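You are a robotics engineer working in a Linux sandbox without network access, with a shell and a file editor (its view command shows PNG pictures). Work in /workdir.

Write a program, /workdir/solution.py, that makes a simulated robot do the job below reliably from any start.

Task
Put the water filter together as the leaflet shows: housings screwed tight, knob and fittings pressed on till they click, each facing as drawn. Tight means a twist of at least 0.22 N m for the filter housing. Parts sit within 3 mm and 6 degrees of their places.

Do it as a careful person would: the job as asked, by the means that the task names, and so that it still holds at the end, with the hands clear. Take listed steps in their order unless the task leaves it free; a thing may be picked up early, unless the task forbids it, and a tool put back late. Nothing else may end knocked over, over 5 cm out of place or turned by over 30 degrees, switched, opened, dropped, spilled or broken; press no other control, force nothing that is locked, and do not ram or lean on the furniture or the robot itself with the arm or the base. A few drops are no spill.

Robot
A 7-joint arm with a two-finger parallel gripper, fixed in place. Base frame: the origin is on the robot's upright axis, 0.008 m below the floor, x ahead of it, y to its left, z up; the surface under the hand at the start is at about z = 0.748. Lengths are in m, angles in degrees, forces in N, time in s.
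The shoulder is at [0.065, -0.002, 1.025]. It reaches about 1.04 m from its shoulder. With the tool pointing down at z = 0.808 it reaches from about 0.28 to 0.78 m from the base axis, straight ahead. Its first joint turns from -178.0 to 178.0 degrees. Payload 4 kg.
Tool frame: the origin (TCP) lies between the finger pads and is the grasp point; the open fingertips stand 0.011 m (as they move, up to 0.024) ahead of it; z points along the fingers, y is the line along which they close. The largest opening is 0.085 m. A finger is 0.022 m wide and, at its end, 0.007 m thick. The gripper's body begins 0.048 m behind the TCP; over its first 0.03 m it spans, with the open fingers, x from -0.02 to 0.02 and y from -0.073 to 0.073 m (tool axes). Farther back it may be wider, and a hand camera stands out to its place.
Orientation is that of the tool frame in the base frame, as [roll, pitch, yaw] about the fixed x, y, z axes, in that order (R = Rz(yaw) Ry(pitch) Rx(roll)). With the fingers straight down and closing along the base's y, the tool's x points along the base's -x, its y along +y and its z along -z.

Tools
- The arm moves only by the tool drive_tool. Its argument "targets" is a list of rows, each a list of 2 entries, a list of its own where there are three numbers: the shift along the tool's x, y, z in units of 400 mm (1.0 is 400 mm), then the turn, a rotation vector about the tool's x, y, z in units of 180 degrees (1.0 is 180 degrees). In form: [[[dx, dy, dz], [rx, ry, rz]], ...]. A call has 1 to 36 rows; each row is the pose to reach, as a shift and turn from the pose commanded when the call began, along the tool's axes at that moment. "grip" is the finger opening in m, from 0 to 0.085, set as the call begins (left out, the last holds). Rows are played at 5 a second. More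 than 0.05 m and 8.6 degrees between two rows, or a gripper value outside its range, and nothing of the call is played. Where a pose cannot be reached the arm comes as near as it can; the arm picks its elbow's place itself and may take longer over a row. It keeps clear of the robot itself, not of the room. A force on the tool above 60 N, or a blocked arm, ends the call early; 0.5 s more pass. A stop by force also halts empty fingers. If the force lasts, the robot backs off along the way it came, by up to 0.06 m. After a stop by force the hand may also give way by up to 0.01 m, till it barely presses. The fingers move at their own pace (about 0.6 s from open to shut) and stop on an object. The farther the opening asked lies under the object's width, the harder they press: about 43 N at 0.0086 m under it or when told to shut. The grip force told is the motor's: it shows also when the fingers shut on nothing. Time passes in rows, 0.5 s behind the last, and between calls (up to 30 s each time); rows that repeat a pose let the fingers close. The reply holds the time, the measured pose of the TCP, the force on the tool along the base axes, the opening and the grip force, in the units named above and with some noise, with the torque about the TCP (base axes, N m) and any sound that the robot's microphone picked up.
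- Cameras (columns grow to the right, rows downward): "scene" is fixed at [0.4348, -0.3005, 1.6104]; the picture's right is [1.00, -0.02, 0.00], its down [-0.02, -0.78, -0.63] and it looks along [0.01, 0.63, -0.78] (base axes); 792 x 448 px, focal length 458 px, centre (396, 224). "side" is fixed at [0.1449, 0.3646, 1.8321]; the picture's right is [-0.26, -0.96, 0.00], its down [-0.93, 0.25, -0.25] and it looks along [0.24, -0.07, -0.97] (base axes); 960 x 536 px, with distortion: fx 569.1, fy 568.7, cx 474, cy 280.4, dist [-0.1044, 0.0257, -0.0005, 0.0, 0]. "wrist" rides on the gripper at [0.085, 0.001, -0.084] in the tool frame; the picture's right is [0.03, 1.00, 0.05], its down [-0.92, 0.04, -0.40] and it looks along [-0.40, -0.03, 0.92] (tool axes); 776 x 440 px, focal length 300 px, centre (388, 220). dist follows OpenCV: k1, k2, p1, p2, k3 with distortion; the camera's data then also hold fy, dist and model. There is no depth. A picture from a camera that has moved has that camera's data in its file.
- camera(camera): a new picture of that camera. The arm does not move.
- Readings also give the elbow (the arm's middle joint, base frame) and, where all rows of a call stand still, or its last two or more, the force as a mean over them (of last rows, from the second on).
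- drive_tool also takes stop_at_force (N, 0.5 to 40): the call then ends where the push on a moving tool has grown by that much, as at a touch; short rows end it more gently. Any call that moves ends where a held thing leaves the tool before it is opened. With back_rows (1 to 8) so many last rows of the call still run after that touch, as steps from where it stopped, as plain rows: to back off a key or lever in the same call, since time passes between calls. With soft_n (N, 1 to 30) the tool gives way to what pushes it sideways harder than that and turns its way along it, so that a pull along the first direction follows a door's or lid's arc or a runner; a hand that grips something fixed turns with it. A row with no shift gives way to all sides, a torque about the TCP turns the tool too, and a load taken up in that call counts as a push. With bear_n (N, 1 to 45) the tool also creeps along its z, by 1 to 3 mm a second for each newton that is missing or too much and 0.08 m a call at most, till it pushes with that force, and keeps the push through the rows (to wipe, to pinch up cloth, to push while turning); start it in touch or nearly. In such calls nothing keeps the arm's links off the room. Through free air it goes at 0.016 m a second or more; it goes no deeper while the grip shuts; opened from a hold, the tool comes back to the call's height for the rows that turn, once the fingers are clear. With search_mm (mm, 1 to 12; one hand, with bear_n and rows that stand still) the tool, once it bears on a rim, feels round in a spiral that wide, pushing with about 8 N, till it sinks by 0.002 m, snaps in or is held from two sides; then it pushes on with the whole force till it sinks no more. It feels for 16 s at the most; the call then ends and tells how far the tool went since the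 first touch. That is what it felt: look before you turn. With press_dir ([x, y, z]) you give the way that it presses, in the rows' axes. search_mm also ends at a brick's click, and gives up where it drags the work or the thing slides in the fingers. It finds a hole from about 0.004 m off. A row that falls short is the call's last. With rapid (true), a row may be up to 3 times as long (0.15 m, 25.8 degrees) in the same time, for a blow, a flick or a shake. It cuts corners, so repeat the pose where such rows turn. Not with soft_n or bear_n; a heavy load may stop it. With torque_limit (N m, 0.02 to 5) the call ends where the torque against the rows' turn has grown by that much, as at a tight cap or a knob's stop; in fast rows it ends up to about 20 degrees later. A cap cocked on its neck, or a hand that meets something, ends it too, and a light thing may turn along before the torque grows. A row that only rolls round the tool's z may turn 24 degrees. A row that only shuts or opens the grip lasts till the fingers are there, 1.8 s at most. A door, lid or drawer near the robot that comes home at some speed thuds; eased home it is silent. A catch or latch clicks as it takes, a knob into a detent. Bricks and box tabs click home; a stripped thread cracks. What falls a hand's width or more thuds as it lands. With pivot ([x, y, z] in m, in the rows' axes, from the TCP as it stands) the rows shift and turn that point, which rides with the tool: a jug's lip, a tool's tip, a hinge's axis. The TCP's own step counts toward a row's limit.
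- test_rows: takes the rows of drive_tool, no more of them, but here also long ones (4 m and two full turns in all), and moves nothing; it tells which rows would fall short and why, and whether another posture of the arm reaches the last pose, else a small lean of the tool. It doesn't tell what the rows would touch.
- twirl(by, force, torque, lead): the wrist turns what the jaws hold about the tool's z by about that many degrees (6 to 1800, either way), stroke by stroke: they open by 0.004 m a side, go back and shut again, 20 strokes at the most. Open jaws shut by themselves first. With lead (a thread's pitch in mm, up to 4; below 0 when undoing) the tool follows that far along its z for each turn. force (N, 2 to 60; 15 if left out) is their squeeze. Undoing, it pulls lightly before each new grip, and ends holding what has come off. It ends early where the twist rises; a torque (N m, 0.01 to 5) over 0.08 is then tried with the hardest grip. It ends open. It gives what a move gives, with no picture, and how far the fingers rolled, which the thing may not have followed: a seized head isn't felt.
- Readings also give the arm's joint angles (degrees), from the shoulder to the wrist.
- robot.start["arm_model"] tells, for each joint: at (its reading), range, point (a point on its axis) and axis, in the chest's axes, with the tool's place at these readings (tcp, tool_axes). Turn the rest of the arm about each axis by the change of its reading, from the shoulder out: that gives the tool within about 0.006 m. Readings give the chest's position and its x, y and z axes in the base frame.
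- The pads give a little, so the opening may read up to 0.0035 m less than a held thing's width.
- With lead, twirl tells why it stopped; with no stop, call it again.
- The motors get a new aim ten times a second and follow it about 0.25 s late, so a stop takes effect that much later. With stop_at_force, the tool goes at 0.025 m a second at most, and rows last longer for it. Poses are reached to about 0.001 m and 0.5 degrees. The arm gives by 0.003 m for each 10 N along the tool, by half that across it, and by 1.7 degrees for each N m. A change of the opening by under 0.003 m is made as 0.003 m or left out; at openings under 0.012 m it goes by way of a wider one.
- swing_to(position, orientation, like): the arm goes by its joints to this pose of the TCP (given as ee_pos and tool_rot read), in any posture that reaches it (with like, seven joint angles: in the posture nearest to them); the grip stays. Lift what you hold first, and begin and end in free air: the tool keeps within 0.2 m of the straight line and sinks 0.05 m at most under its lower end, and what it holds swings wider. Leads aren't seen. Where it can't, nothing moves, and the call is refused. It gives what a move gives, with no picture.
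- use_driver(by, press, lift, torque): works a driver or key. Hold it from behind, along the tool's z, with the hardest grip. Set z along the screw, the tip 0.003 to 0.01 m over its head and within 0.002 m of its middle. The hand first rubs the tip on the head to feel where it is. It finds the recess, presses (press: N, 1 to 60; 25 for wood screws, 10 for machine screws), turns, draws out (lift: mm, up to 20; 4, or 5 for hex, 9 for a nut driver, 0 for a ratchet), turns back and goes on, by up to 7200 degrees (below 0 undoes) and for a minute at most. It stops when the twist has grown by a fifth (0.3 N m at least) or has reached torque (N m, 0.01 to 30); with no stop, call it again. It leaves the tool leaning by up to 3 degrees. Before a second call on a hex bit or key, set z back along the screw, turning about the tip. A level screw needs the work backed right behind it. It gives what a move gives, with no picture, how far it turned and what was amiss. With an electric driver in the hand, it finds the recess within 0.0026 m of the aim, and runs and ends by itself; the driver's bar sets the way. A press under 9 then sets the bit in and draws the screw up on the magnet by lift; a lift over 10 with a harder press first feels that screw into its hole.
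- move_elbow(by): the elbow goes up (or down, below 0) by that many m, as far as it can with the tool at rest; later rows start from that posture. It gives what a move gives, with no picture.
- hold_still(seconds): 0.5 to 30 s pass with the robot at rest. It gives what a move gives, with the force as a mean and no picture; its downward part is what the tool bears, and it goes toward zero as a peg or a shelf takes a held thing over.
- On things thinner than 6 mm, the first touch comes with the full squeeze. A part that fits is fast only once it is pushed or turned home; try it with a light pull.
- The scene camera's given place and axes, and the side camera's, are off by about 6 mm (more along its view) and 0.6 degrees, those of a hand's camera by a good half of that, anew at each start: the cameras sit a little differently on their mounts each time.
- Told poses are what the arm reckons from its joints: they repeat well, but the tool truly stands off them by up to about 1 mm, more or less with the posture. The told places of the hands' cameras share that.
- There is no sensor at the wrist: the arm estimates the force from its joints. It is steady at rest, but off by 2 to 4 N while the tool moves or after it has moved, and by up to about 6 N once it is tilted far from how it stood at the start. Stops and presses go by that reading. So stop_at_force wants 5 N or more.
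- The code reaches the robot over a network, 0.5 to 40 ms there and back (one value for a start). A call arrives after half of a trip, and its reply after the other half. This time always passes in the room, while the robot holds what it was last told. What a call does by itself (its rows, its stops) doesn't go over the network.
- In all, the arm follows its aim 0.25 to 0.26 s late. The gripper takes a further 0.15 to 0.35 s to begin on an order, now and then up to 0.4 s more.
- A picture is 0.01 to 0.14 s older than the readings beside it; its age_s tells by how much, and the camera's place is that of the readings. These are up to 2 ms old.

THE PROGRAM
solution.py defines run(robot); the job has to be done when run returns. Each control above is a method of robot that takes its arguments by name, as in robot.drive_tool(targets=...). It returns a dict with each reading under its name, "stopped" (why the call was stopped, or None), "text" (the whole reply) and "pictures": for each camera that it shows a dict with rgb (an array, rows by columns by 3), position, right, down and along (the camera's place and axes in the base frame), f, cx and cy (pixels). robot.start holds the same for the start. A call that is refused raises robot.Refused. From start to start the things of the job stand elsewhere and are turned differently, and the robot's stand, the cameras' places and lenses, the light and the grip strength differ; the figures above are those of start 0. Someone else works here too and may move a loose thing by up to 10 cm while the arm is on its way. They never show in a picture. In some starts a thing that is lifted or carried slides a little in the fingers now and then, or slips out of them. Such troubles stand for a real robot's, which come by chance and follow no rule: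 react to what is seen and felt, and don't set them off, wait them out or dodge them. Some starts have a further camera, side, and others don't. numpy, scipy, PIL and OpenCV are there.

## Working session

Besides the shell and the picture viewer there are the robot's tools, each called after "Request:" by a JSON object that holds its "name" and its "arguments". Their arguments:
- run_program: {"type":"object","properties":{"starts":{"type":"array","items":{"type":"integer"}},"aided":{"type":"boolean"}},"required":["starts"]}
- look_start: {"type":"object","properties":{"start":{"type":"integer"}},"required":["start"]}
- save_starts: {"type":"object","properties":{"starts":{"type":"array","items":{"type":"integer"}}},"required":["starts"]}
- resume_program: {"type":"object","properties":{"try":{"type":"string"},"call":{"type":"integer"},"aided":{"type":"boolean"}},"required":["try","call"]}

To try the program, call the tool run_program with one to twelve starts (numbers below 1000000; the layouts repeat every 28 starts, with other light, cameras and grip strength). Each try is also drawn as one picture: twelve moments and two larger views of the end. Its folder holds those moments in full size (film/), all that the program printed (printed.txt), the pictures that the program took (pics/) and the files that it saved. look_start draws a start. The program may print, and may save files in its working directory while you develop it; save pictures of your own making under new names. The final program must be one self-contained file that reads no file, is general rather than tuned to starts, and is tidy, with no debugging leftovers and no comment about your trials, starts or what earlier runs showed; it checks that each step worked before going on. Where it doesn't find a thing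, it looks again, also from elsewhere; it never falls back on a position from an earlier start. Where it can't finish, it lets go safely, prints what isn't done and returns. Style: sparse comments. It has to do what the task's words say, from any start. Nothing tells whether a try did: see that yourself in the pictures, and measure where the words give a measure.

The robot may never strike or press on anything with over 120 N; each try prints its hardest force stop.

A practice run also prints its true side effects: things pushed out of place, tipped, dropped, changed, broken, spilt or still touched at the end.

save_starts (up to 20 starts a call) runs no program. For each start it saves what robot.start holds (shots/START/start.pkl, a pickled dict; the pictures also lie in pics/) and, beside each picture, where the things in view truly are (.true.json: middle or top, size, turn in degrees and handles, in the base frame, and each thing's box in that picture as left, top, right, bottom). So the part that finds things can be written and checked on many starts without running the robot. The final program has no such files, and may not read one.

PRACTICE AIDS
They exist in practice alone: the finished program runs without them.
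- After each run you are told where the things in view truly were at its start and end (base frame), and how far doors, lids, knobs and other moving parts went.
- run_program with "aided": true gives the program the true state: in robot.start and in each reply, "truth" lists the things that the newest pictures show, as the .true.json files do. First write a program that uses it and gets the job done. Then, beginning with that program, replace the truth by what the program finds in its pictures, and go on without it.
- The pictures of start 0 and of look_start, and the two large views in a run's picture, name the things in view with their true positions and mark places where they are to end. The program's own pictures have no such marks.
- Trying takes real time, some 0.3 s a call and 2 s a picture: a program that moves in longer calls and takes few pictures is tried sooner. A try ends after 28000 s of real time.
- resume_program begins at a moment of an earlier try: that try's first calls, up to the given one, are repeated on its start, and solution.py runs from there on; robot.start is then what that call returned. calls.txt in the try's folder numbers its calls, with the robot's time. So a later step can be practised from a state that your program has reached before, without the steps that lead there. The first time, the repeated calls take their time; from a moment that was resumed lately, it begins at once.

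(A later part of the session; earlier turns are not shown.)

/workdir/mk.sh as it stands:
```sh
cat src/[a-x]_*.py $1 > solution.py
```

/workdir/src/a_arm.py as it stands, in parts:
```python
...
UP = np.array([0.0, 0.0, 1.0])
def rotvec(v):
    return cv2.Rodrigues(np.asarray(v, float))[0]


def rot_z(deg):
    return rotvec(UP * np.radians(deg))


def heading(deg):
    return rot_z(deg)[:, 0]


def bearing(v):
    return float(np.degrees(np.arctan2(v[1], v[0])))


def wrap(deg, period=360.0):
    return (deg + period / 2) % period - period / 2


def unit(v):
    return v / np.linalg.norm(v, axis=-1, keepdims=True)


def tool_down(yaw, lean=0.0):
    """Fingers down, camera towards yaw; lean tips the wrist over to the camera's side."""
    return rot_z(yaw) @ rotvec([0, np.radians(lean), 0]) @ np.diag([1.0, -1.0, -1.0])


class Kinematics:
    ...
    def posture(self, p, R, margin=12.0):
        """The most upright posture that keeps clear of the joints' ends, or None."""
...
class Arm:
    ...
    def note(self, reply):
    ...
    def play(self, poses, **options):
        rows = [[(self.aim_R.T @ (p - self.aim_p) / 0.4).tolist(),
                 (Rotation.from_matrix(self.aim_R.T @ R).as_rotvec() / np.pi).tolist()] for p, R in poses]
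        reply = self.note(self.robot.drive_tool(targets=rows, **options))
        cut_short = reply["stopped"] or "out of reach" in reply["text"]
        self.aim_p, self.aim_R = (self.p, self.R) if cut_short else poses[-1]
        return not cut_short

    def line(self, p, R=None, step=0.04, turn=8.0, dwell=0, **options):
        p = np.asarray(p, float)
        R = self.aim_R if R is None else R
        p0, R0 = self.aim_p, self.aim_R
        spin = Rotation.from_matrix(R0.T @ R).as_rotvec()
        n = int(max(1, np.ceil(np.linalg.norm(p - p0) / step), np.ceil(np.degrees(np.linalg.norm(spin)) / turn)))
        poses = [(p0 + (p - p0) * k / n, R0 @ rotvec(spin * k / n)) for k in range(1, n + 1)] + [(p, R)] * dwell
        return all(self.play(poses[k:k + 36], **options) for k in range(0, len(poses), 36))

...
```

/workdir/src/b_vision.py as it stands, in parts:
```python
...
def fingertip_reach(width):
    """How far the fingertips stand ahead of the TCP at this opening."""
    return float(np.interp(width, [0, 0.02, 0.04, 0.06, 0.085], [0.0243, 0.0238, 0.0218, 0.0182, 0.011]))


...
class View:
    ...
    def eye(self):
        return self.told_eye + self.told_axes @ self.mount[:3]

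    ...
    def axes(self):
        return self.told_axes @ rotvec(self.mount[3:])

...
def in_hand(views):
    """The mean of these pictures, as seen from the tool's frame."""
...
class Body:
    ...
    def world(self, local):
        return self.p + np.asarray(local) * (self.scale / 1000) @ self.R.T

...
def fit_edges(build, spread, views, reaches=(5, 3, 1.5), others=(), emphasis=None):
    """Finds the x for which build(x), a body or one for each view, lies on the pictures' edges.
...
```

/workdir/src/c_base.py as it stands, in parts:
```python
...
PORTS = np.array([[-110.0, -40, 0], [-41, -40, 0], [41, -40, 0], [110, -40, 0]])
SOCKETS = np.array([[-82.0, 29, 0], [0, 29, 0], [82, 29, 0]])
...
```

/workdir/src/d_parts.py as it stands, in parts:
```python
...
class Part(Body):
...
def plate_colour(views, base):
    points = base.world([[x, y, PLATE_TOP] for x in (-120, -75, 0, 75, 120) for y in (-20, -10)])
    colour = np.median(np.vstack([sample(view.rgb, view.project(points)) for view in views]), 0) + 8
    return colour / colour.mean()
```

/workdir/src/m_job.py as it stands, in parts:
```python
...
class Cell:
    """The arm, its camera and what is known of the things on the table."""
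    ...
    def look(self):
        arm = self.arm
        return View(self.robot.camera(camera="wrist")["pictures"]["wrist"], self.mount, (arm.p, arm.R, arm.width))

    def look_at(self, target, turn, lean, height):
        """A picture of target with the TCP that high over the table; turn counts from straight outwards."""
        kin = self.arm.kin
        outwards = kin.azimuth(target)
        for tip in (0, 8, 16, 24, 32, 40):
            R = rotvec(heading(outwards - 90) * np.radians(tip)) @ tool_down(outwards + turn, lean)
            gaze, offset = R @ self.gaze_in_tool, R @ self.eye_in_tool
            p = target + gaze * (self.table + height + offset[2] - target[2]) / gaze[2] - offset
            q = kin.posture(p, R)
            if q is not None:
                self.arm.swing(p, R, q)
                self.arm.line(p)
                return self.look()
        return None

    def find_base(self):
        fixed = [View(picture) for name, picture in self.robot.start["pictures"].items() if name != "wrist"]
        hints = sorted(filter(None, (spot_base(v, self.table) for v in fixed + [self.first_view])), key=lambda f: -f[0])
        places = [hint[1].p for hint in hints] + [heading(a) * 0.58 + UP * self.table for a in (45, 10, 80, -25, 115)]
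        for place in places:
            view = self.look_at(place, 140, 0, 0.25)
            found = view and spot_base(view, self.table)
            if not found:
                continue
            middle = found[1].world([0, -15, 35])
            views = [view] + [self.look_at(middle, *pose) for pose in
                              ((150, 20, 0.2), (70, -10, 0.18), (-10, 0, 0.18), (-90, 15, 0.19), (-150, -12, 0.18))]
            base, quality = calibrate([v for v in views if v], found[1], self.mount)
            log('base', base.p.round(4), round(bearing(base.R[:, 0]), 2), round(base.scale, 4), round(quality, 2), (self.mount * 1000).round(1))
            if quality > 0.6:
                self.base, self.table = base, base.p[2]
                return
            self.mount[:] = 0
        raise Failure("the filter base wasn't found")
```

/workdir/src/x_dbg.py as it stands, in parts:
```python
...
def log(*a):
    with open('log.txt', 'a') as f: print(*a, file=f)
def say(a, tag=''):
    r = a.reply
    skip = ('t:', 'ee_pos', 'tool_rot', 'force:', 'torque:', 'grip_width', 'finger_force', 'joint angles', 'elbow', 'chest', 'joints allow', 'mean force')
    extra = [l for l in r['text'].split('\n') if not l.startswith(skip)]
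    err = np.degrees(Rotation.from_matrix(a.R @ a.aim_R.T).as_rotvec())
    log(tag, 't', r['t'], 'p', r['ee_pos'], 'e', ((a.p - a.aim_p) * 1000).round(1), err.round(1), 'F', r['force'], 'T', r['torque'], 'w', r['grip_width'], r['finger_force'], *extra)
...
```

```bash
cd /workdir; python3 - <<'E'
s=open('src/a_arm.py').read()
a=s.index('    def line(self')
s=s[:a]+'''    def follow(self, poses, **options):
        return all(self.play(poses[k:k + 36], **options) for k in range(0, len(poses), 36))

    def line(self, p, R=None, step=0.03, dwell=0, **options):
        p0, R0 = self.aim_p, self.aim_R
        spin = Rotation.from_matrix(R0.T @ (R0 if R is None else R)).as_rotvec()
        n = int(max(np.linalg.norm(p - p0) / step, np.degrees(np.linalg.norm(spin)) / 8)) + 1
        poses = [(p0 + (p - p0) * k / n, R0 @ rotvec(spin * k / n)) for k in range(1, n + 1)]
        return self.follow(poses + poses[-1:] * dwell, **options)

    def wrist_turn(self, p, R):
        return wrap(bearing(R[:, 1]) + 90 - self.kin.azimuth(p))

    def arc(self, p, R, **options):
        """Goes round the robot's axis to a pose, the way that keeps the wrist off its joint's end."""
        hub = self.kin.points[0] * [1, 1, 0]
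        ends, leans = [], []
        for at, rot in ((self.aim_p, self.aim_R), (p, R)):
            azimuth, turn = self.kin.azimuth(at), self.wrist_turn(at, rot)
            ends.append(np.array([azimuth, np.linalg.norm((at - hub)[:2]), at[2], turn]))
            leans.append(Rotation.from_matrix(rot_z(-azimuth) @ rot @ tool_down(turn).T).as_rotvec())

        def pose(t):
            azimuth, radius, z, turn = ends[0] + (ends[1] - ends[0]) * t
            lean = rotvec(leans[0] + (leans[1] - leans[0]) * t)
            return hub + heading(azimuth) * radius + UP * z, rot_z(azimuth) @ lean @ tool_down(turn)

        fine = [pose(t) for t in np.linspace(0, 1, 21)]
        pace = max(max(np.linalg.norm(b[0] - a[0]) / 0.035, angle_between(a[1], b[1]) / 8) for a, b in zip(fine, fine[1:]))
        return self.follow([pose(t) for t in np.linspace(0, 1, int(20 * pace) + 2)[1:]] + [(p, R)], **options)

    def swing(self, p, R, q):
        euler = Rotation.from_matrix(R).as_euler("xyz", degrees=True)
        try:
            self.note(self.robot.swing_to(position=p.tolist(), orientation=euler.tolist(), like=q.tolist()))
        except self.robot.Refused:
            log('refused', p, q)
            return False
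        self.aim_p, self.aim_R = (self.p, self.R) if self.reply["stopped"] else (p, R)
        return not self.reply["stopped"]

    def travel(self, p, R, **options):
        """A move through free air. Near the wrist's end the elbow has to be swung out, and back afterwards."""
        def eased(at, rot, side):
            return rot @ rot_z(wrap(self.wrist_turn(at, rot) - side * 150))

        if abs(self.q[2]) > 15 or abs(self.wrist_turn(self.aim_p, self.aim_R)) > 163:
            near_end = abs(self.wrist_turn(self.aim_p, self.aim_R)) > 150
            home = eased(self.aim_p, self.aim_R, np.sign(self.q[6])) if near_end else self.aim_R
            q = self.kin.posture(self.aim_p, home)
            if q is None or not self.swing(self.aim_p, home, q):
                self.line(self.aim_p, home)
        q = self.kin.posture(p, R)
        if q is None:
            return False
        if q[2] == 0 and abs(self.wrist_turn(p, R)) <= 163:
            return self.arc(p, R, **options)
        return self.arc(p, eased(p, R, np.sign(q[6])), **options) and (self.swing(p, R, q) or self.line(p, R))

    def grip(self, width):
        self.play([(self.aim_p, self.aim_R)], grip=float(np.clip(width, 0, 0.085)))
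'''
s=s.replace('''def tool_down''','''def angle_between(A, B):
    return np.degrees(Rotation.from_matrix(A.T @ B).magnitude())


def tool_down''')
open('src/a_arm.py','w').write(s)
s=open('src/m_job.py').read()
s=s.replace('''            q = kin.posture(p, R)
            if q is not None:
                self.arm.swing(p, R, q)
                self.arm.line(p)
''','''            if kin.posture(p, R) is not None:
                self.arm.travel(p, R)
''').replace("self.base, self.table = base, base.p[2]","self.base, self.table, self.white = base, base.p[2], plate_colour([v for v in views if v], base)")
open('src/m_job.py','w').write(s)
E
cat > src/e_plan.py <<'E'


def surface_points(body, shape):
    points = []
    for a, b, ra, _, _, _ in shape:
        u = unit(np.cross(b - a, [0.31, 0.53, 0.79]))
        v = np.cross(unit(b - a), u)
        angle = np.linspace(0, 2 * np.pi, max(4, int(ra)), endpoint=False)[:, None]
        for centre in np.linspace(a, b, 2 + int(np.linalg.norm(b - a) / 12)):
            points.append(centre + ra * (np.cos(angle) * u + np.sin(angle) * v))
    return body.world(np.vstack(points))


def hand_boxes(width):
    """The room the hand takes, as (low, high) corners over x, |y| and z of the tool."""
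    tip, half = fingertip_reach(width), width / 2
    return np.array([
        [(-0.011, half, tip - 0.038), (0.011, half + 0.0075, tip)],
        [(-0.008, half, tip - 0.038), (0.008, half + 0.015, tip - 0.006)],
        [(-0.0195, 0, -0.048), (0.0195, half + 0.03, tip - 0.036)],
        [(-0.02, 0, -0.08), (0.02, 0.064 + 0.2 * half, -0.045)],
        [(-0.038, 0, -0.11), (0.038, 0.064, -0.078)],
        [(-0.047, 0, -0.3), (0.08, 0.047, -0.11)],
        [(0.03, 0, -0.12), (0.11, 0.025, -0.072)]])


def clearance(p, R, width, cloud):
    local = (cloud - p) @ R
    local[:, 1] = np.abs(local[:, 1])
    boxes = hand_boxes(width)[:, :, None]
    outside = np.maximum(np.maximum(boxes[:, 0] - local, local - boxes[:, 1]), 0)
    return np.sqrt((outside ** 2).sum(-1).min(initial=1.0))


def grasp_pose(part, yaw, lean):
    """The TCP's pose on an upright part; yaw is in the part's axes."""
    kind = part.kind
    R = part.R @ tool_down(yaw, lean)
    ahead = fingertip_reach(kind.width * part.scale / 1000) - kind.grip_depth / 1000
    return part.world(UP * kind.grip_height) - R[:, 2] * ahead, R
E
cat > e3.py <<'E'
def tru(c,name,at):
    l=[t for t in c.arm.reply.get('truth',[]) if t['name'][:5]==name[:5] and t['name'][-4:]==name[-4:]]
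    if l:
        t=min(l,key=lambda t:np.linalg.norm(np.array(t['centre'][:2])-at[:2])); log('  truth',t['name'],c.base.local(np.array(t['centre'])).round(1),t['yaw'],t['tilt'],t['size'],((np.array(t['foot_top_z'])-c.table)*1000).round(1))
def brief(a,tag):
    r=a.reply; skip = ('t:', 'ee_pos', 'tool_rot', 'force:', 'torque:', 'grip_width', 'finger_force', 'joint angles', 'elbow', 'chest', 'joints allow', 'mean force')
    log('   ',tag,'e',((a.p-a.aim_p)*1000).round(1).tolist(),'F',r['force'],'Tz',r['torque'][2],'w',r['grip_width'],r['finger_force'],*[l for l in r['text'].split('\n') if not l.startswith(skip)])
def rel(a,b,R):
    return (((a.p-b.p)@R)*1000).round(1).tolist(),(Rotation.from_matrix(a.R@b.R.T).as_rotvec(degrees=True)@R).round(1).tolist()
def run(robot):
    c=Cell(robot); c.find_base(); a=c.arm; B=c.base; s=B.scale
    a.line(a.aim_p+UP*0.08)
    def job(kind,xy,yaw,gy,lean,seat,zs,py=None):
        log(kind.name)
        part=Part(kind,[*xy,B.world([0,0,BOARD_TOP+kind.rest])[2]],rot_z(yaw)@rotvec([np.radians(4*(kind is SPOUT)),0,0]),s)
        vs=[c.look_at(part.world(UP*20),80,0,0.22)]
        p,R=grasp_pose(part,gy,lean); hi=p.copy(); hi[2]=c.table+0.23
        a.travel(hi,R,grip=min(.085,kind.width/1000+.02)); a.line(p+UP*0.05,dwell=1); vs.append(c.look())
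        t=.02 if kind in(SPOUT,CORE,ELBOW) else .001
        f,q=fit_edges(lambda x:part.at(part.p+x[:3],rotvec(x[3:])@part.R),[.003,.003,.001,t,t,.05 if kind.grip_yaws else 1e-5],vs,(6,4,2.5,1.5)); log('  fit',rel(f,part,np.eye(3)),round(q,2)); part=f
        p,R=grasp_pose(part,gy,lean); a.line(p+UP*.04,R); a.line(p,stop_at_force=8); a.grip(0); brief(a,'grip')
        held=part.at((part.p-a.aim_p)@R,R.T@part.R)
        a.line(p+UP*.025,step=.008); brief(a,'lift'); hi=p+UP*(0.19 if xy[1]<.3 else .15); hi[2]=min(hi[2],c.table+.31 if kind is not SPOUT else c.table+.2); a.line(hi,dwell=1)
        if kind is SPOUT: a.line(a.aim_p+[-.06,.12,0.0]); a.line(a.aim_p+[-.03,.03,0.1]); hi=a.aim_p
        def tool(z):
            Rp=B.R if py is None else B.R@rot_z(py-gy)
            Rt=Rp@held.R.T; return B.world(seat+UP*z)-Rt@held.p,Rt
        p,R=tool(zs[0]+8); a.travel(np.r_[p[:2],hi[2]],R); a.line(p,dwell=1); v=c.look()
        f,q=fit_edges(lambda x:held.at(rotvec(x[3:])@held.p+x[:3],rotvec(x[3:])@held.R),[.001,.001,.0005,.005,.02,.02 if kind.grip_yaws else 1e-5],[hv(v)],(5,3,1.5)); log('  inhand',rel(f,held,np.eye(3)),round(q,2),a.q[[2,6]]); held=f
        b,q=fit_edges(lambda x:B.at(B.p+[x[0],x[1],0],rot_z(x[2])@B.R),[.003,.003,1],[v],(4,2.5,1.5),[held.at(a.p+a.R@held.p,a.R@held.R)]); log('  base',rel(b,B,np.eye(3)),round(q,2)); B.p,B.R=b.p,b.R
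        a.line(*tool(zs[0]+3))
        for z in zs:
            ok=a.line(*tool(z),step=.002,dwell=2); brief(a,z)
            if not ok or a.force[2]>45: break
        if kind is HOUSING:
            for k in range(3):
                a.note(robot.twirl(by=360,force=30,torque=0.35,lead=2.0)); say(a,'twirl'); a.aim_p,a.aim_R=a.p,a.R; c.look(); a.line(a.aim_p); brief(a,'after'); tru(c,kind.name,a.p); tru(c,'filter base',a.p)
        else: a.line(np.r_[a.aim_p[:2],a.p[2]],step=.003); brief(a,'relax'); c.look()
        a.grip(kind.width/1000+.014); a.line(a.aim_p+UP*.06,dwell=1); c.look(); a.line(np.r_[a.aim_p[:2],c.table+.25]); tru(c,kind.name,a.p)
    S=SOCKETS[0]
    job(RING,(.401,.6135),60,0,-10,S,[45,42,40,38,34,31],90)
    job(TUBE,(.3025,.577),60,0,0,S,[43,40,36,30,28,26],90)
    job(CARTRIDGES[0],(.129,.658),60,0,-15,S,[143,139,130,45,38,29,26],90)
    job(HOUSING,(.507,.107),-25,0,0,S,[44,42,40,38,36],90)
    job(CORE,(.668,.120),60,0,0,PORTS[2],[45,41,36,32,29,26,23,20,17],-90)
    job(KNOB,(.746,.139),30,0,0,PORTS[2],[68,64,60,57,54,51,48,45],-90)
    job(ELBOW,(.699,.221),-55,180,15,PORTS[0],[45,41,36,32,29,26,23,20,17])
    job(GAUGE,(.6095,.1946),-36,-90,0,PORTS[1],[45,41,36,32,29,26,23,20,17])
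    job(SPOUT,(.7323,.0684),-55.5,90,0,PORTS[3],[45,41,36,32,29,26,23,20,17])
def hv(v):
    h=in_hand([v]); h.clear=v.clear; return h
E
sh mk.sh e3.py
```

```text
(no output)
```

Request:
{"name": "run_program", "arguments": {"starts": [0], "aided": true}}

```text
start 0: the program ran to its end; ended at 507 s after 290 calls; force stops 0; side effects: none; picture: runs/007_start0/film.png
truly, at the start (base frame, m): filter base middle [0.444, 0.335, 0.771], turned -87.0 degrees; sealing ring middle [0.316, 0.759, 0.773], turned 57.0 degrees; core tube middle [0.231, 0.712, 0.82], turned 179.0 degrees; white sediment cartridge middle [0.129, 0.658, 0.815], turned 14.0 degrees; sealing ring middle [0.36, 0.685, 0.773], turned 15.0 degrees; core tube middle [0.257, 0.65, 0.82], turned 122.0 degrees; black carbon cartridge middle [0.182, 0.572, 0.815], turned -173.0 degrees; sealing ring middle [0.401, 0.614, 0.773], turned -158.0 degrees; core tube middle [0.303, 0.577, 0.82], turned 86.0 degrees; orange ceramic cartridge middle [0.216, 0.494, 0.815], turned -152.0 degrees; valve core middle [0.668, 0.12, 0.785], turned 35.0 degrees; filter housing middle [0.507, 0.107, 0.822], turned -25.0 degrees; filter housing middle [0.582, 0.071, 0.822], turned 66.0 degrees; filter housing middle [0.631, -0.019, 0.822], turned -23.0 degrees; hose elbow middle [0.692, 0.232, 0.788], turned -55.0 degrees; pressure gauge middle [0.61, 0.195, 0.797], turned -36.0 degrees
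truly, at the end (base frame, m): filter base middle [0.445, 0.335, 0.771], turned -87.0 degrees; sealing ring middle [0.316, 0.759, 0.773], turned 57.0 degrees; core tube middle [0.231, 0.712, 0.82], turned 179.0 degrees; white sediment cartridge middle [0.469, 0.418, 0.828], turned -42.0 degrees; sealing ring middle [0.36, 0.685, 0.773], turned 15.0 degrees; core tube middle [0.257, 0.651, 0.82], turned 122.0 degrees; black carbon cartridge middle [0.182, 0.572, 0.815], turned -173.0 degrees; sealing ring middle [0.469, 0.418, 0.779], turned 149.0 degrees; core tube middle [0.469, 0.418, 0.833], turned 29.0 degrees; orange ceramic cartridge middle [0.217, 0.494, 0.815], turned -152.0 degrees; valve core middle [0.406, 0.292, 0.798], turned 158.0 degrees; filter housing middle [0.469, 0.418, 0.839], turned 52.0 degrees; filter housing middle [0.582, 0.071, 0.822], turned 66.0 degrees; filter housing middle [0.631, -0.019, 0.822], turned -23.0 degrees; hose elbow middle [0.399, 0.455, 0.802], turned -91.0 degrees; pressure gauge middle [0.406, 0.396, 0.793], turned -133.0 degrees
```

```bash
cd /workdir; cat $(ls -d runs/* | tail -1)/log.txt
```

```text
base [0.4429 0.3343 0.7491] -86.97 0.9967 0.88 [ 2.4  0.5 -3.8  8.1 -2.6 -6.1]
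sealing ring
  fit ([0.0, -0.1, 0.1], [0.0, -0.0, -0.0]) 0.95
    grip e [-1.4, 2.6, 7.6] F [-1.3, 0.1, 7.3] Tz -0.18 w 0.0248 42.5
    lift e [0.4, -0.2, 0.5] F [0.1, 0.3, -2.5] Tz -0.3 w 0.0248 43.0
  inhand ([0.0, -0.0, 0.0], [0.0, -0.0, -0.0]) 0.08 [ 26.  -32.8]
  base ([0.2, 0.6, 0.0], [0.0, 0.0, -0.0]) 0.89
    45 e [0.5, 0.2, 5.7] F [-3.3, -3.2, 9.0] Tz -0.11 w 0.0248 42.8
    42 e [0.7, 0.2, 8.6] F [-3.4, -4.6, 13.4] Tz -0.07 w 0.0248 43.0
    40 e [0.9, 0.0, 10.7] F [-4.2, -5.4, 16.4] Tz -0.05 w 0.0248 42.4
    38 e [2.2, -0.1, 12.1] F [-3.0, -5.4, 17.5] Tz 0.03 w 0.0248 42.9
    34 e [2.2, 0.0, 16.1] F [-4.9, -7.2, 24.5] Tz 0.0 w 0.0248 42.8
    31 e [2.3, 0.0, 19.1] F [-5.7, -8.7, 28.1] Tz 0.22 w 0.0248 42.7
    relax e [1.1, -0.3, 0.4] F [1.9, 0.3, 0.1] Tz -0.16 w 0.0248 43.4
  truth sealing ring [-83.   29.4  39.1] 151.0 20 [0.054, 0.054, 0.005] [24.9 52.9]
core tube
  fit ([0.2, -0.6, 0.7], [-0.0, 0.0, 0.0]) 0.88
    grip e [0.2, -0.2, -0.1] F [0.8, 1.1, -0.1] Tz -0.04 w 0.0141 42.9
    lift e [-0.2, -0.5, 0.6] F [-1.8, -0.3, -4.8] Tz -0.19 w 0.0141 42.9
  inhand ([0.5, 0.2, -0.1], [-0.0, -0.1, 0.0]) 0.96 [ 26. -30.]
  base ([0.2, -0.3, 0.0], [0.0, 0.0, -0.0]) 0.83
    43 e [0.3, 0.5, -0.2] F [-0.7, -0.9, 0.2] Tz 0.01 w 0.0141 43.2
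    40 e [0.1, 0.1, -0.1] F [0.0, -0.6, -0.5] Tz -0.09 w 0.0141 42.5
    36 e [-0.2, 0.4, -0.4] F [0.3, 0.3, -0.7] Tz -0.04 w 0.0141 42.5
    30 e [0.1, 0.6, 0.1] F [-0.9, -0.6, -0.2] Tz 0.02 w 0.0141 42.5
    28 e [-0.0, 0.4, 0.3] F [-0.7, 0.1, -0.9] Tz -0.01 w 0.0141 43.1
    26 e [-0.1, 0.4, 1.2] F [-1.0, 0.2, 1.7] Tz -0.02 w 0.0141 42.6
    relax e [-0.1, 0.3, 0.0] F [-0.8, 0.4, 0.2] Tz -0.02 w 0.0141 42.6
  truth core tube [-82.3  29.1  84.2] 27.0 0 [0.015, 0.015, 0.114] [ 26.9 140.9]
white cartridge
  fit ([0.6, 0.1, 0.3], [-0.0, -0.0, 0.0]) 0.85
    grip e [-0.2, -0.1, -0.1] F [1.2, -1.0, -1.5] Tz 0.14 w 0.0337 43.0
    lift e [-0.1, -0.3, 0.5] F [0.0, 0.4, -4.5] Tz -0.17 w 0.0337 43.1
  inhand ([-0.8, 0.1, -0.2], [-0.1, -0.7, -0.0]) 0.76 [ 14.6 -46.3]
  base ([-0.2, -0.0, 0.0], [0.0, 0.0, 0.1]) 0.82
    143 e [0.0, 0.1, -0.1] F [1.0, -0.5, -1.8] Tz 0.0 w 0.0337 42.4
    139 e [0.2, 0.3, 0.2] F [1.7, -0.7, -0.8] Tz -0.01 w 0.0337 42.8
    130 e [0.1, -0.2, -0.0] F [1.4, -0.4, 0.1] Tz 0.13 w 0.0337 42.6
    45 e [0.2, 0.7, 1.2] F [1.8, -1.7, 1.0] Tz 0.07 w 0.0337 42.5
    38 e [0.4, 0.9, 8.2] F [-1.0, -3.7, 11.1] Tz 0.04 w 0.0337 42.8
    29 e [0.8, 0.9, 17.1] F [-2.5, -5.5, 23.8] Tz 0.04 w 0.0337 42.2
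    26 e [1.3, 1.4, 19.7] F [-2.8, -6.3, 27.7] Tz 0.04 w 0.0337 43.0
    relax e [0.4, 0.3, 0.3] F [1.8, -1.0, 0.9] Tz -0.04 w 0.0337 42.6
  truth white sediment cartridge [-82.2  29.5  79.2] -42.0 0 [0.035, 0.035, 0.103] [ 26.9 129.9]
filter housing
  fit ([-0.4, -0.1, 0.1], [-0.0, -0.0, 0.0]) 0.88
    grip e [-0.1, -0.1, -0.0] F [0.4, -1.1, -1.3] Tz -0.04 w 0.0533 42.8
    lift e [-0.2, 0.2, 0.1] F [0.0, -0.2, -3.5] Tz -0.25 w 0.0533 42.3
  inhand ([-0.1, -0.2, -0.7], [0.1, 0.6, 0.0]) 0.67 [ -7.9 -46.3]
  base ([-0.0, 0.2, 0.0], [0.0, 0.0, -0.1]) 0.75
    44 e [0.6, -0.2, 3.7] F [-0.1, -2.4, 6.9] Tz 0.04 w 0.0533 42.9
    42 e [0.7, -0.6, 5.3] F [0.2, -1.5, 9.1] Tz 0.05 w 0.0533 42.6
    40 e [0.7, -0.8, 6.9] F [0.5, -2.2, 10.5] Tz 0.06 w 0.0533 43.2
    38 e [0.7, -0.7, 8.5] F [0.3, -2.3, 13.6] Tz 0.05 w 0.0533 43.2
    36 e [1.1, -0.6, 10.4] F [0.1, -2.5, 14.8] Tz 0.05 w 0.0533 42.9
twirl t 215.7 p [0.4678, 0.4184, 0.8961] e [-1.   0.5  2.8] [-0.  -0.1 -0. ] F [0.5, -0.5, -0.8] T [0.06, 0.06, 0.0] w 0.0659 0.1 fingers rolled: 360.0 strokes: 4
    after e [0.0, 0.0, -0.1] F [0.6, -0.6, -0.8] Tz -0.01 w 0.0659 0.1
  truth filter housing [-82.   29.3  96.2] 3.0 0 [0.055, 0.055, 0.117] [ 36.9 153.9]
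  truth filter base [-0.2  0.9 22. ] -87.0 0 [0.27, 0.134, 0.045] [-0.1 43.9]
twirl t 249.5 p [0.4686, 0.4177, 0.8937] e [ 0.8 -0.7 -2.4] [0.2 0.7 0.3] F [1.1, 0.3, -1.4] T [-0.04, 0.18, -0.12] w 0.0659 0.1 fingers rolled: 360.0 strokes: 4
    after e [0.0, 0.0, 0.1] F [1.0, 0.3, -1.4] Tz -0.13 w 0.0659 0.0
  truth filter housing [-82.   30.3  93.2] 4.0 0 [0.055, 0.055, 0.117] [ 33.9 150.9]
  truth filter base [-0.1  1.9 22. ] -87.0 0 [0.27, 0.134, 0.045] [-0.1 43.9]
twirl t 281.6 p [0.4692, 0.4179, 0.8925] e [ 0.6  0.2 -1.2] [ -1.    0.  -74.4] F [-0.3, -0.9, -2.0] T [0.02, 0.11, -0.22] w 0.0662 0.1 fingers rolled: 282.0 strokes: 4 stopped: the twist at the wrist rose to the torque asked for
    after e [-0.1, 0.0, 0.0] F [-0.2, -0.8, -2.0] Tz -0.21 w 0.0662 0.1
  truth filter housing [-82.   30.3  90.2] 52.0 0 [0.055, 0.055, 0.117] [ 31.9 148.9]
  truth filter base [-0.1  1.9 22. ] -87.0 0 [0.27, 0.134, 0.045] [-0.1 43.9]
  truth filter housing [-82.   30.3  90.2] 52.0 0 [0.055, 0.055, 0.117] [ 31.9 148.9]
valve core
  fit ([-0.3, -1.3, -0.5], [-0.2, -0.4, -0.0]) 0.9
    grip e [-0.4, -0.4, 0.5] F [0.6, 0.5, 0.9] Tz 0.06 w 0.0196 43.3
    lift e [-0.4, -0.2, 0.2] F [-1.3, 0.6, -2.4] Tz -0.21 w 0.0196 42.3
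  inhand ([0.7, -0.1, 0.2], [0.0, 0.4, 0.0]) 0.84 [-21.9 127.3]
  base ([0.6, -0.7, 0.0], [0.0, 0.0, -0.2]) 0.89
    45 e [0.1, 0.1, -0.1] F [-0.1, -0.1, -2.9] Tz -0.12 w 0.0196 42.6
    41 e [0.4, 0.2, 0.1] F [-1.0, -0.3, -2.6] Tz -0.03 w 0.0196 43.4
    36 e [0.5, 0.4, -0.2] F [-0.6, -0.3, -1.9] Tz -0.01 w 0.0196 42.8
    32 e [0.5, 0.2, -0.2] F [-1.7, 0.7, -1.5] Tz -0.1 w 0.0196 42.8
    29 e [0.3, 0.1, -0.5] F [-0.9, 0.9, -2.7] Tz -0.12 w 0.0196 43.1
    26 e [0.5, 0.4, 2.2] F [-1.6, -0.1, 1.7] Tz -0.11 w 0.0196 42.9
    23 e [0.5, 0.4, 5.2] F [-2.6, -1.5, 7.8] Tz -0.08 w 0.0196 43.0
    20 e [0.6, 0.4, 8.1] F [-4.0, -2.8, 13.6] Tz -0.07 w 0.0196 43.5
    17 e [0.6, 0.4, 10.9] F [-5.3, -3.9, 19.9] Tz -0.09 w 0.0196 43.2
    relax e [0.5, -0.2, 0.0] F [-0.9, 0.8, -2.3] Tz -0.1 w 0.0196 43.1
  truth valve core [ 41.3 -39.9  49.1] 158.0 0 [0.02, 0.02, 0.039] [28.9 67.9]
knob
  fit ([-0.1, 0.6, 0.3], [-0.0, -0.0, -0.0]) 0.33
    grip e [-0.1, -0.2, -0.1] F [0.7, -0.7, -0.2] Tz -0.09 w 0.0 33.5
    lift e [0.0, -0.3, 0.1] F [0.0, -0.6, -3.3] Tz -0.23 w 0.0 34.7
  inhand ([-0.0, -0.0, -0.0], [0.0, -0.0, -0.0]) 0.0 [-21.5 128.1]
  base ([0.2, 0.1, 0.0], [0.0, 0.0, -0.0]) 0.85
    68 e [-0.3, 0.2, 0.7] F [1.4, 0.5, -1.7] Tz 0.14 w 0.0 34.0
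    64 e [-0.4, 0.2, 1.2] F [1.1, 0.2, 0.1] Tz 0.1 w 0.0 33.4
    60 e [-0.2, 0.5, 5.0] F [-0.4, -0.8, 7.0] Tz 0.1 w 0.0 32.8
    57 e [-0.2, 0.5, 8.0] F [-1.9, -2.3, 13.4] Tz 0.09 w 0.0 32.7
    54 e [-0.1, 0.6, 11.0] F [-3.2, -3.3, 19.5] Tz 0.08 w 0.0 32.7
    51 e [0.0, 0.7, 13.9] F [-4.4, -4.7, 25.4] Tz 0.08 w 0.0 32.8
    48 e [-0.1, 0.7, 16.9] F [-4.1, -5.7, 30.8] Tz 0.09 w 0.0 33.3
    45 e [-0.1, 0.7, 19.8] F [-5.3, -6.8, 36.8] Tz 0.09 w 0.0 33.0
    relax e [-0.8, 0.6, 0.3] F [0.8, -0.6, 1.1] Tz 0.09 w 0.0 34.5
hose elbow
  fit ([0.5, -0.6, -0.3], [-0.3, -0.2, -0.2]) 0.76
    grip e [-0.2, -0.4, -0.2] F [0.7, -1.8, -2.3] Tz -0.13 w 0.0185 42.8
    lift e [0.0, -0.5, 0.3] F [0.1, -1.4, -3.4] Tz -0.17 w 0.0185 42.8
  inhand ([0.2, -0.3, -0.1], [0.0, 0.7, 0.4]) 0.3 [ 4.8 35. ]
  base ([0.4, 0.8, 0.0], [0.0, 0.0, 0.3]) 0.53
    45 e [-0.5, -0.1, -0.9] F [-1.1, -0.2, -0.4] Tz 0.11 w 0.0185 42.7
    41 e [-0.5, 0.2, 0.5] F [1.0, 0.5, 1.9] Tz 0.03 w 0.0185 42.8
    36 e [-0.4, 0.3, 5.4] F [-0.3, -1.3, 9.4] Tz 0.04 w 0.0185 43.0
    32 e [-0.3, 0.2, 9.3] F [-1.6, -3.0, 15.8] Tz 0.04 w 0.0185 42.6
    29 e [-0.3, 0.2, 12.2] F [-2.5, -4.3, 20.6] Tz 0.04 w 0.0185 42.6
    26 e [-0.3, 0.2, 15.2] F [-3.7, -5.6, 25.4] Tz 0.03 w 0.0185 42.7
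    23 e [-0.2, 0.1, 18.1] F [-4.6, -6.9, 30.2] Tz 0.03 w 0.0185 42.8
    20 e [-0.1, 0.1, 21.0] F [-5.6, -8.2, 35.0] Tz 0.04 w 0.0185 42.5
    17 e [-0.2, 1.2, 22.2] F [-5.3, -8.0, 36.4] Tz 0.02 w 0.0185 42.9
    relax e [-0.3, -0.5, 0.2] F [-0.1, 0.0, -2.8] Tz -0.21 w 0.0185 42.9
  truth hose elbow [-122.6  -38.8   53.1] -91.0 0 [0.044, 0.019, 0.045] [30.9 74.9]
pressure gauge
  fit ([-0.1, -0.3, -1.5], [0.0, -0.0, 0.5]) 0.85
    grip e [0.1, -0.3, -0.4] F [0.0, -0.9, -1.0] Tz -0.01 w 0.0389 43.2
    lift e [-0.4, -0.1, 0.3] F [-0.5, -1.2, -2.7] Tz -0.19 w 0.0389 43.0
  inhand ([-2.4, -0.0, -0.3], [-0.0, -1.4, 0.0]) 0.57 [-65.9  94.8]
  base ([-0.3, -0.4, 0.0], [0.0, 0.0, -0.3]) 0.86
    45 e [0.3, -0.0, -0.1] F [0.2, -0.7, -0.4] Tz -0.03 w 0.0385 41.4
    41 e [0.3, 0.1, 2.2] F [0.2, -0.7, 3.7] Tz 0.03 w 0.0385 41.7
    36 e [0.3, 0.1, 7.2] F [-0.8, -2.7, 13.2] Tz 0.03 w 0.0385 41.7
    32 e [0.3, 0.2, 11.2] F [-1.7, -4.5, 20.5] Tz 0.04 w 0.0385 41.3
    29 e [1.4, 0.1, 13.8] F [-1.4, -5.4, 25.0] Tz 0.0 w 0.0385 41.2
    26 e [3.0, -0.1, 16.0] F [0.7, -6.9, 29.0] Tz -0.01 w 0.0385 41.3
    23 e [4.9, -0.5, 17.6] F [3.1, -7.4, 31.4] Tz -0.02 w 0.0381 41.5
    20 e [5.9, -0.5, 18.7] F [3.4, -7.3, 31.5] Tz 0.0 w 0.0381 41.0
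    17 e [7.1, -0.5, 19.4] F [5.8, -7.2, 32.6] Tz -0.01 w 0.0381 40.7
    relax e [-0.0, 0.6, -0.3] F [-0.8, -0.5, -3.8] Tz -0.14 w 0.0381 40.4
  truth pressure gauge [-63.3 -35.   44.1] -133.0 76 [0.039, 0.019, 0.066] [15.9 71.9]
spout
  fit ([-0.1, 0.2, 0.8], [0.6, 0.4, 0.0]) 0.81
    grip e [-0.1, -0.4, -0.4] F [0.0, -1.4, -0.9] Tz 0.04 w 0.0085 43.2
    lift e [-0.3, -0.1, -0.1] F [2.0, -0.2, -2.9] Tz -0.11 w 0.0085 43.3
  inhand ([0.2, -0.3, -0.0], [0.2, -0.1, 0.0]) 0.88 [ 13.6 -23.3]
  base ([-0.5, -0.3, 0.0], [0.0, 0.0, -0.0]) 0.7
    45 e [0.2, 0.3, -0.3] F [-1.3, 0.3, -0.6] Tz 0.2 w 0.0085 42.9
    41 e [-0.0, 0.3, -0.0] F [-0.6, 0.4, -1.3] Tz 0.15 w 0.0085 42.3
    36 e [0.4, 0.1, 0.1] F [-0.7, 0.0, -0.8] Tz 0.08 w 0.0085 42.7
    32 e [0.3, 0.2, 0.1] F [-0.1, -0.4, -1.1] Tz -0.01 w 0.0085 42.8
    29 e [0.3, 0.3, 1.5] F [-0.2, -0.4, 2.0] Tz -0.01 w 0.0085 42.6
    26 e [0.6, 0.4, 4.2] F [-1.2, -1.1, 8.2] Tz -0.02 w 0.0085 42.3
    23 e [1.5, -0.1, 6.3] F [0.1, -2.9, 12.5] Tz 0.03 w 0.0085 42.6 heard: snap
    20 e [1.5, -0.1, 9.4] F [-1.2, -3.0, 18.1] Tz 0.02 w 0.0085 42.4
    17 e [1.5, -0.1, 12.3] F [-2.5, -3.9, 24.1] Tz 0.02 w 0.0085 42.1
    relax e [1.4, -0.1, 0.1] F [3.2, -0.6, -0.5] Tz 0.01 w 0.0085 42.5
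```

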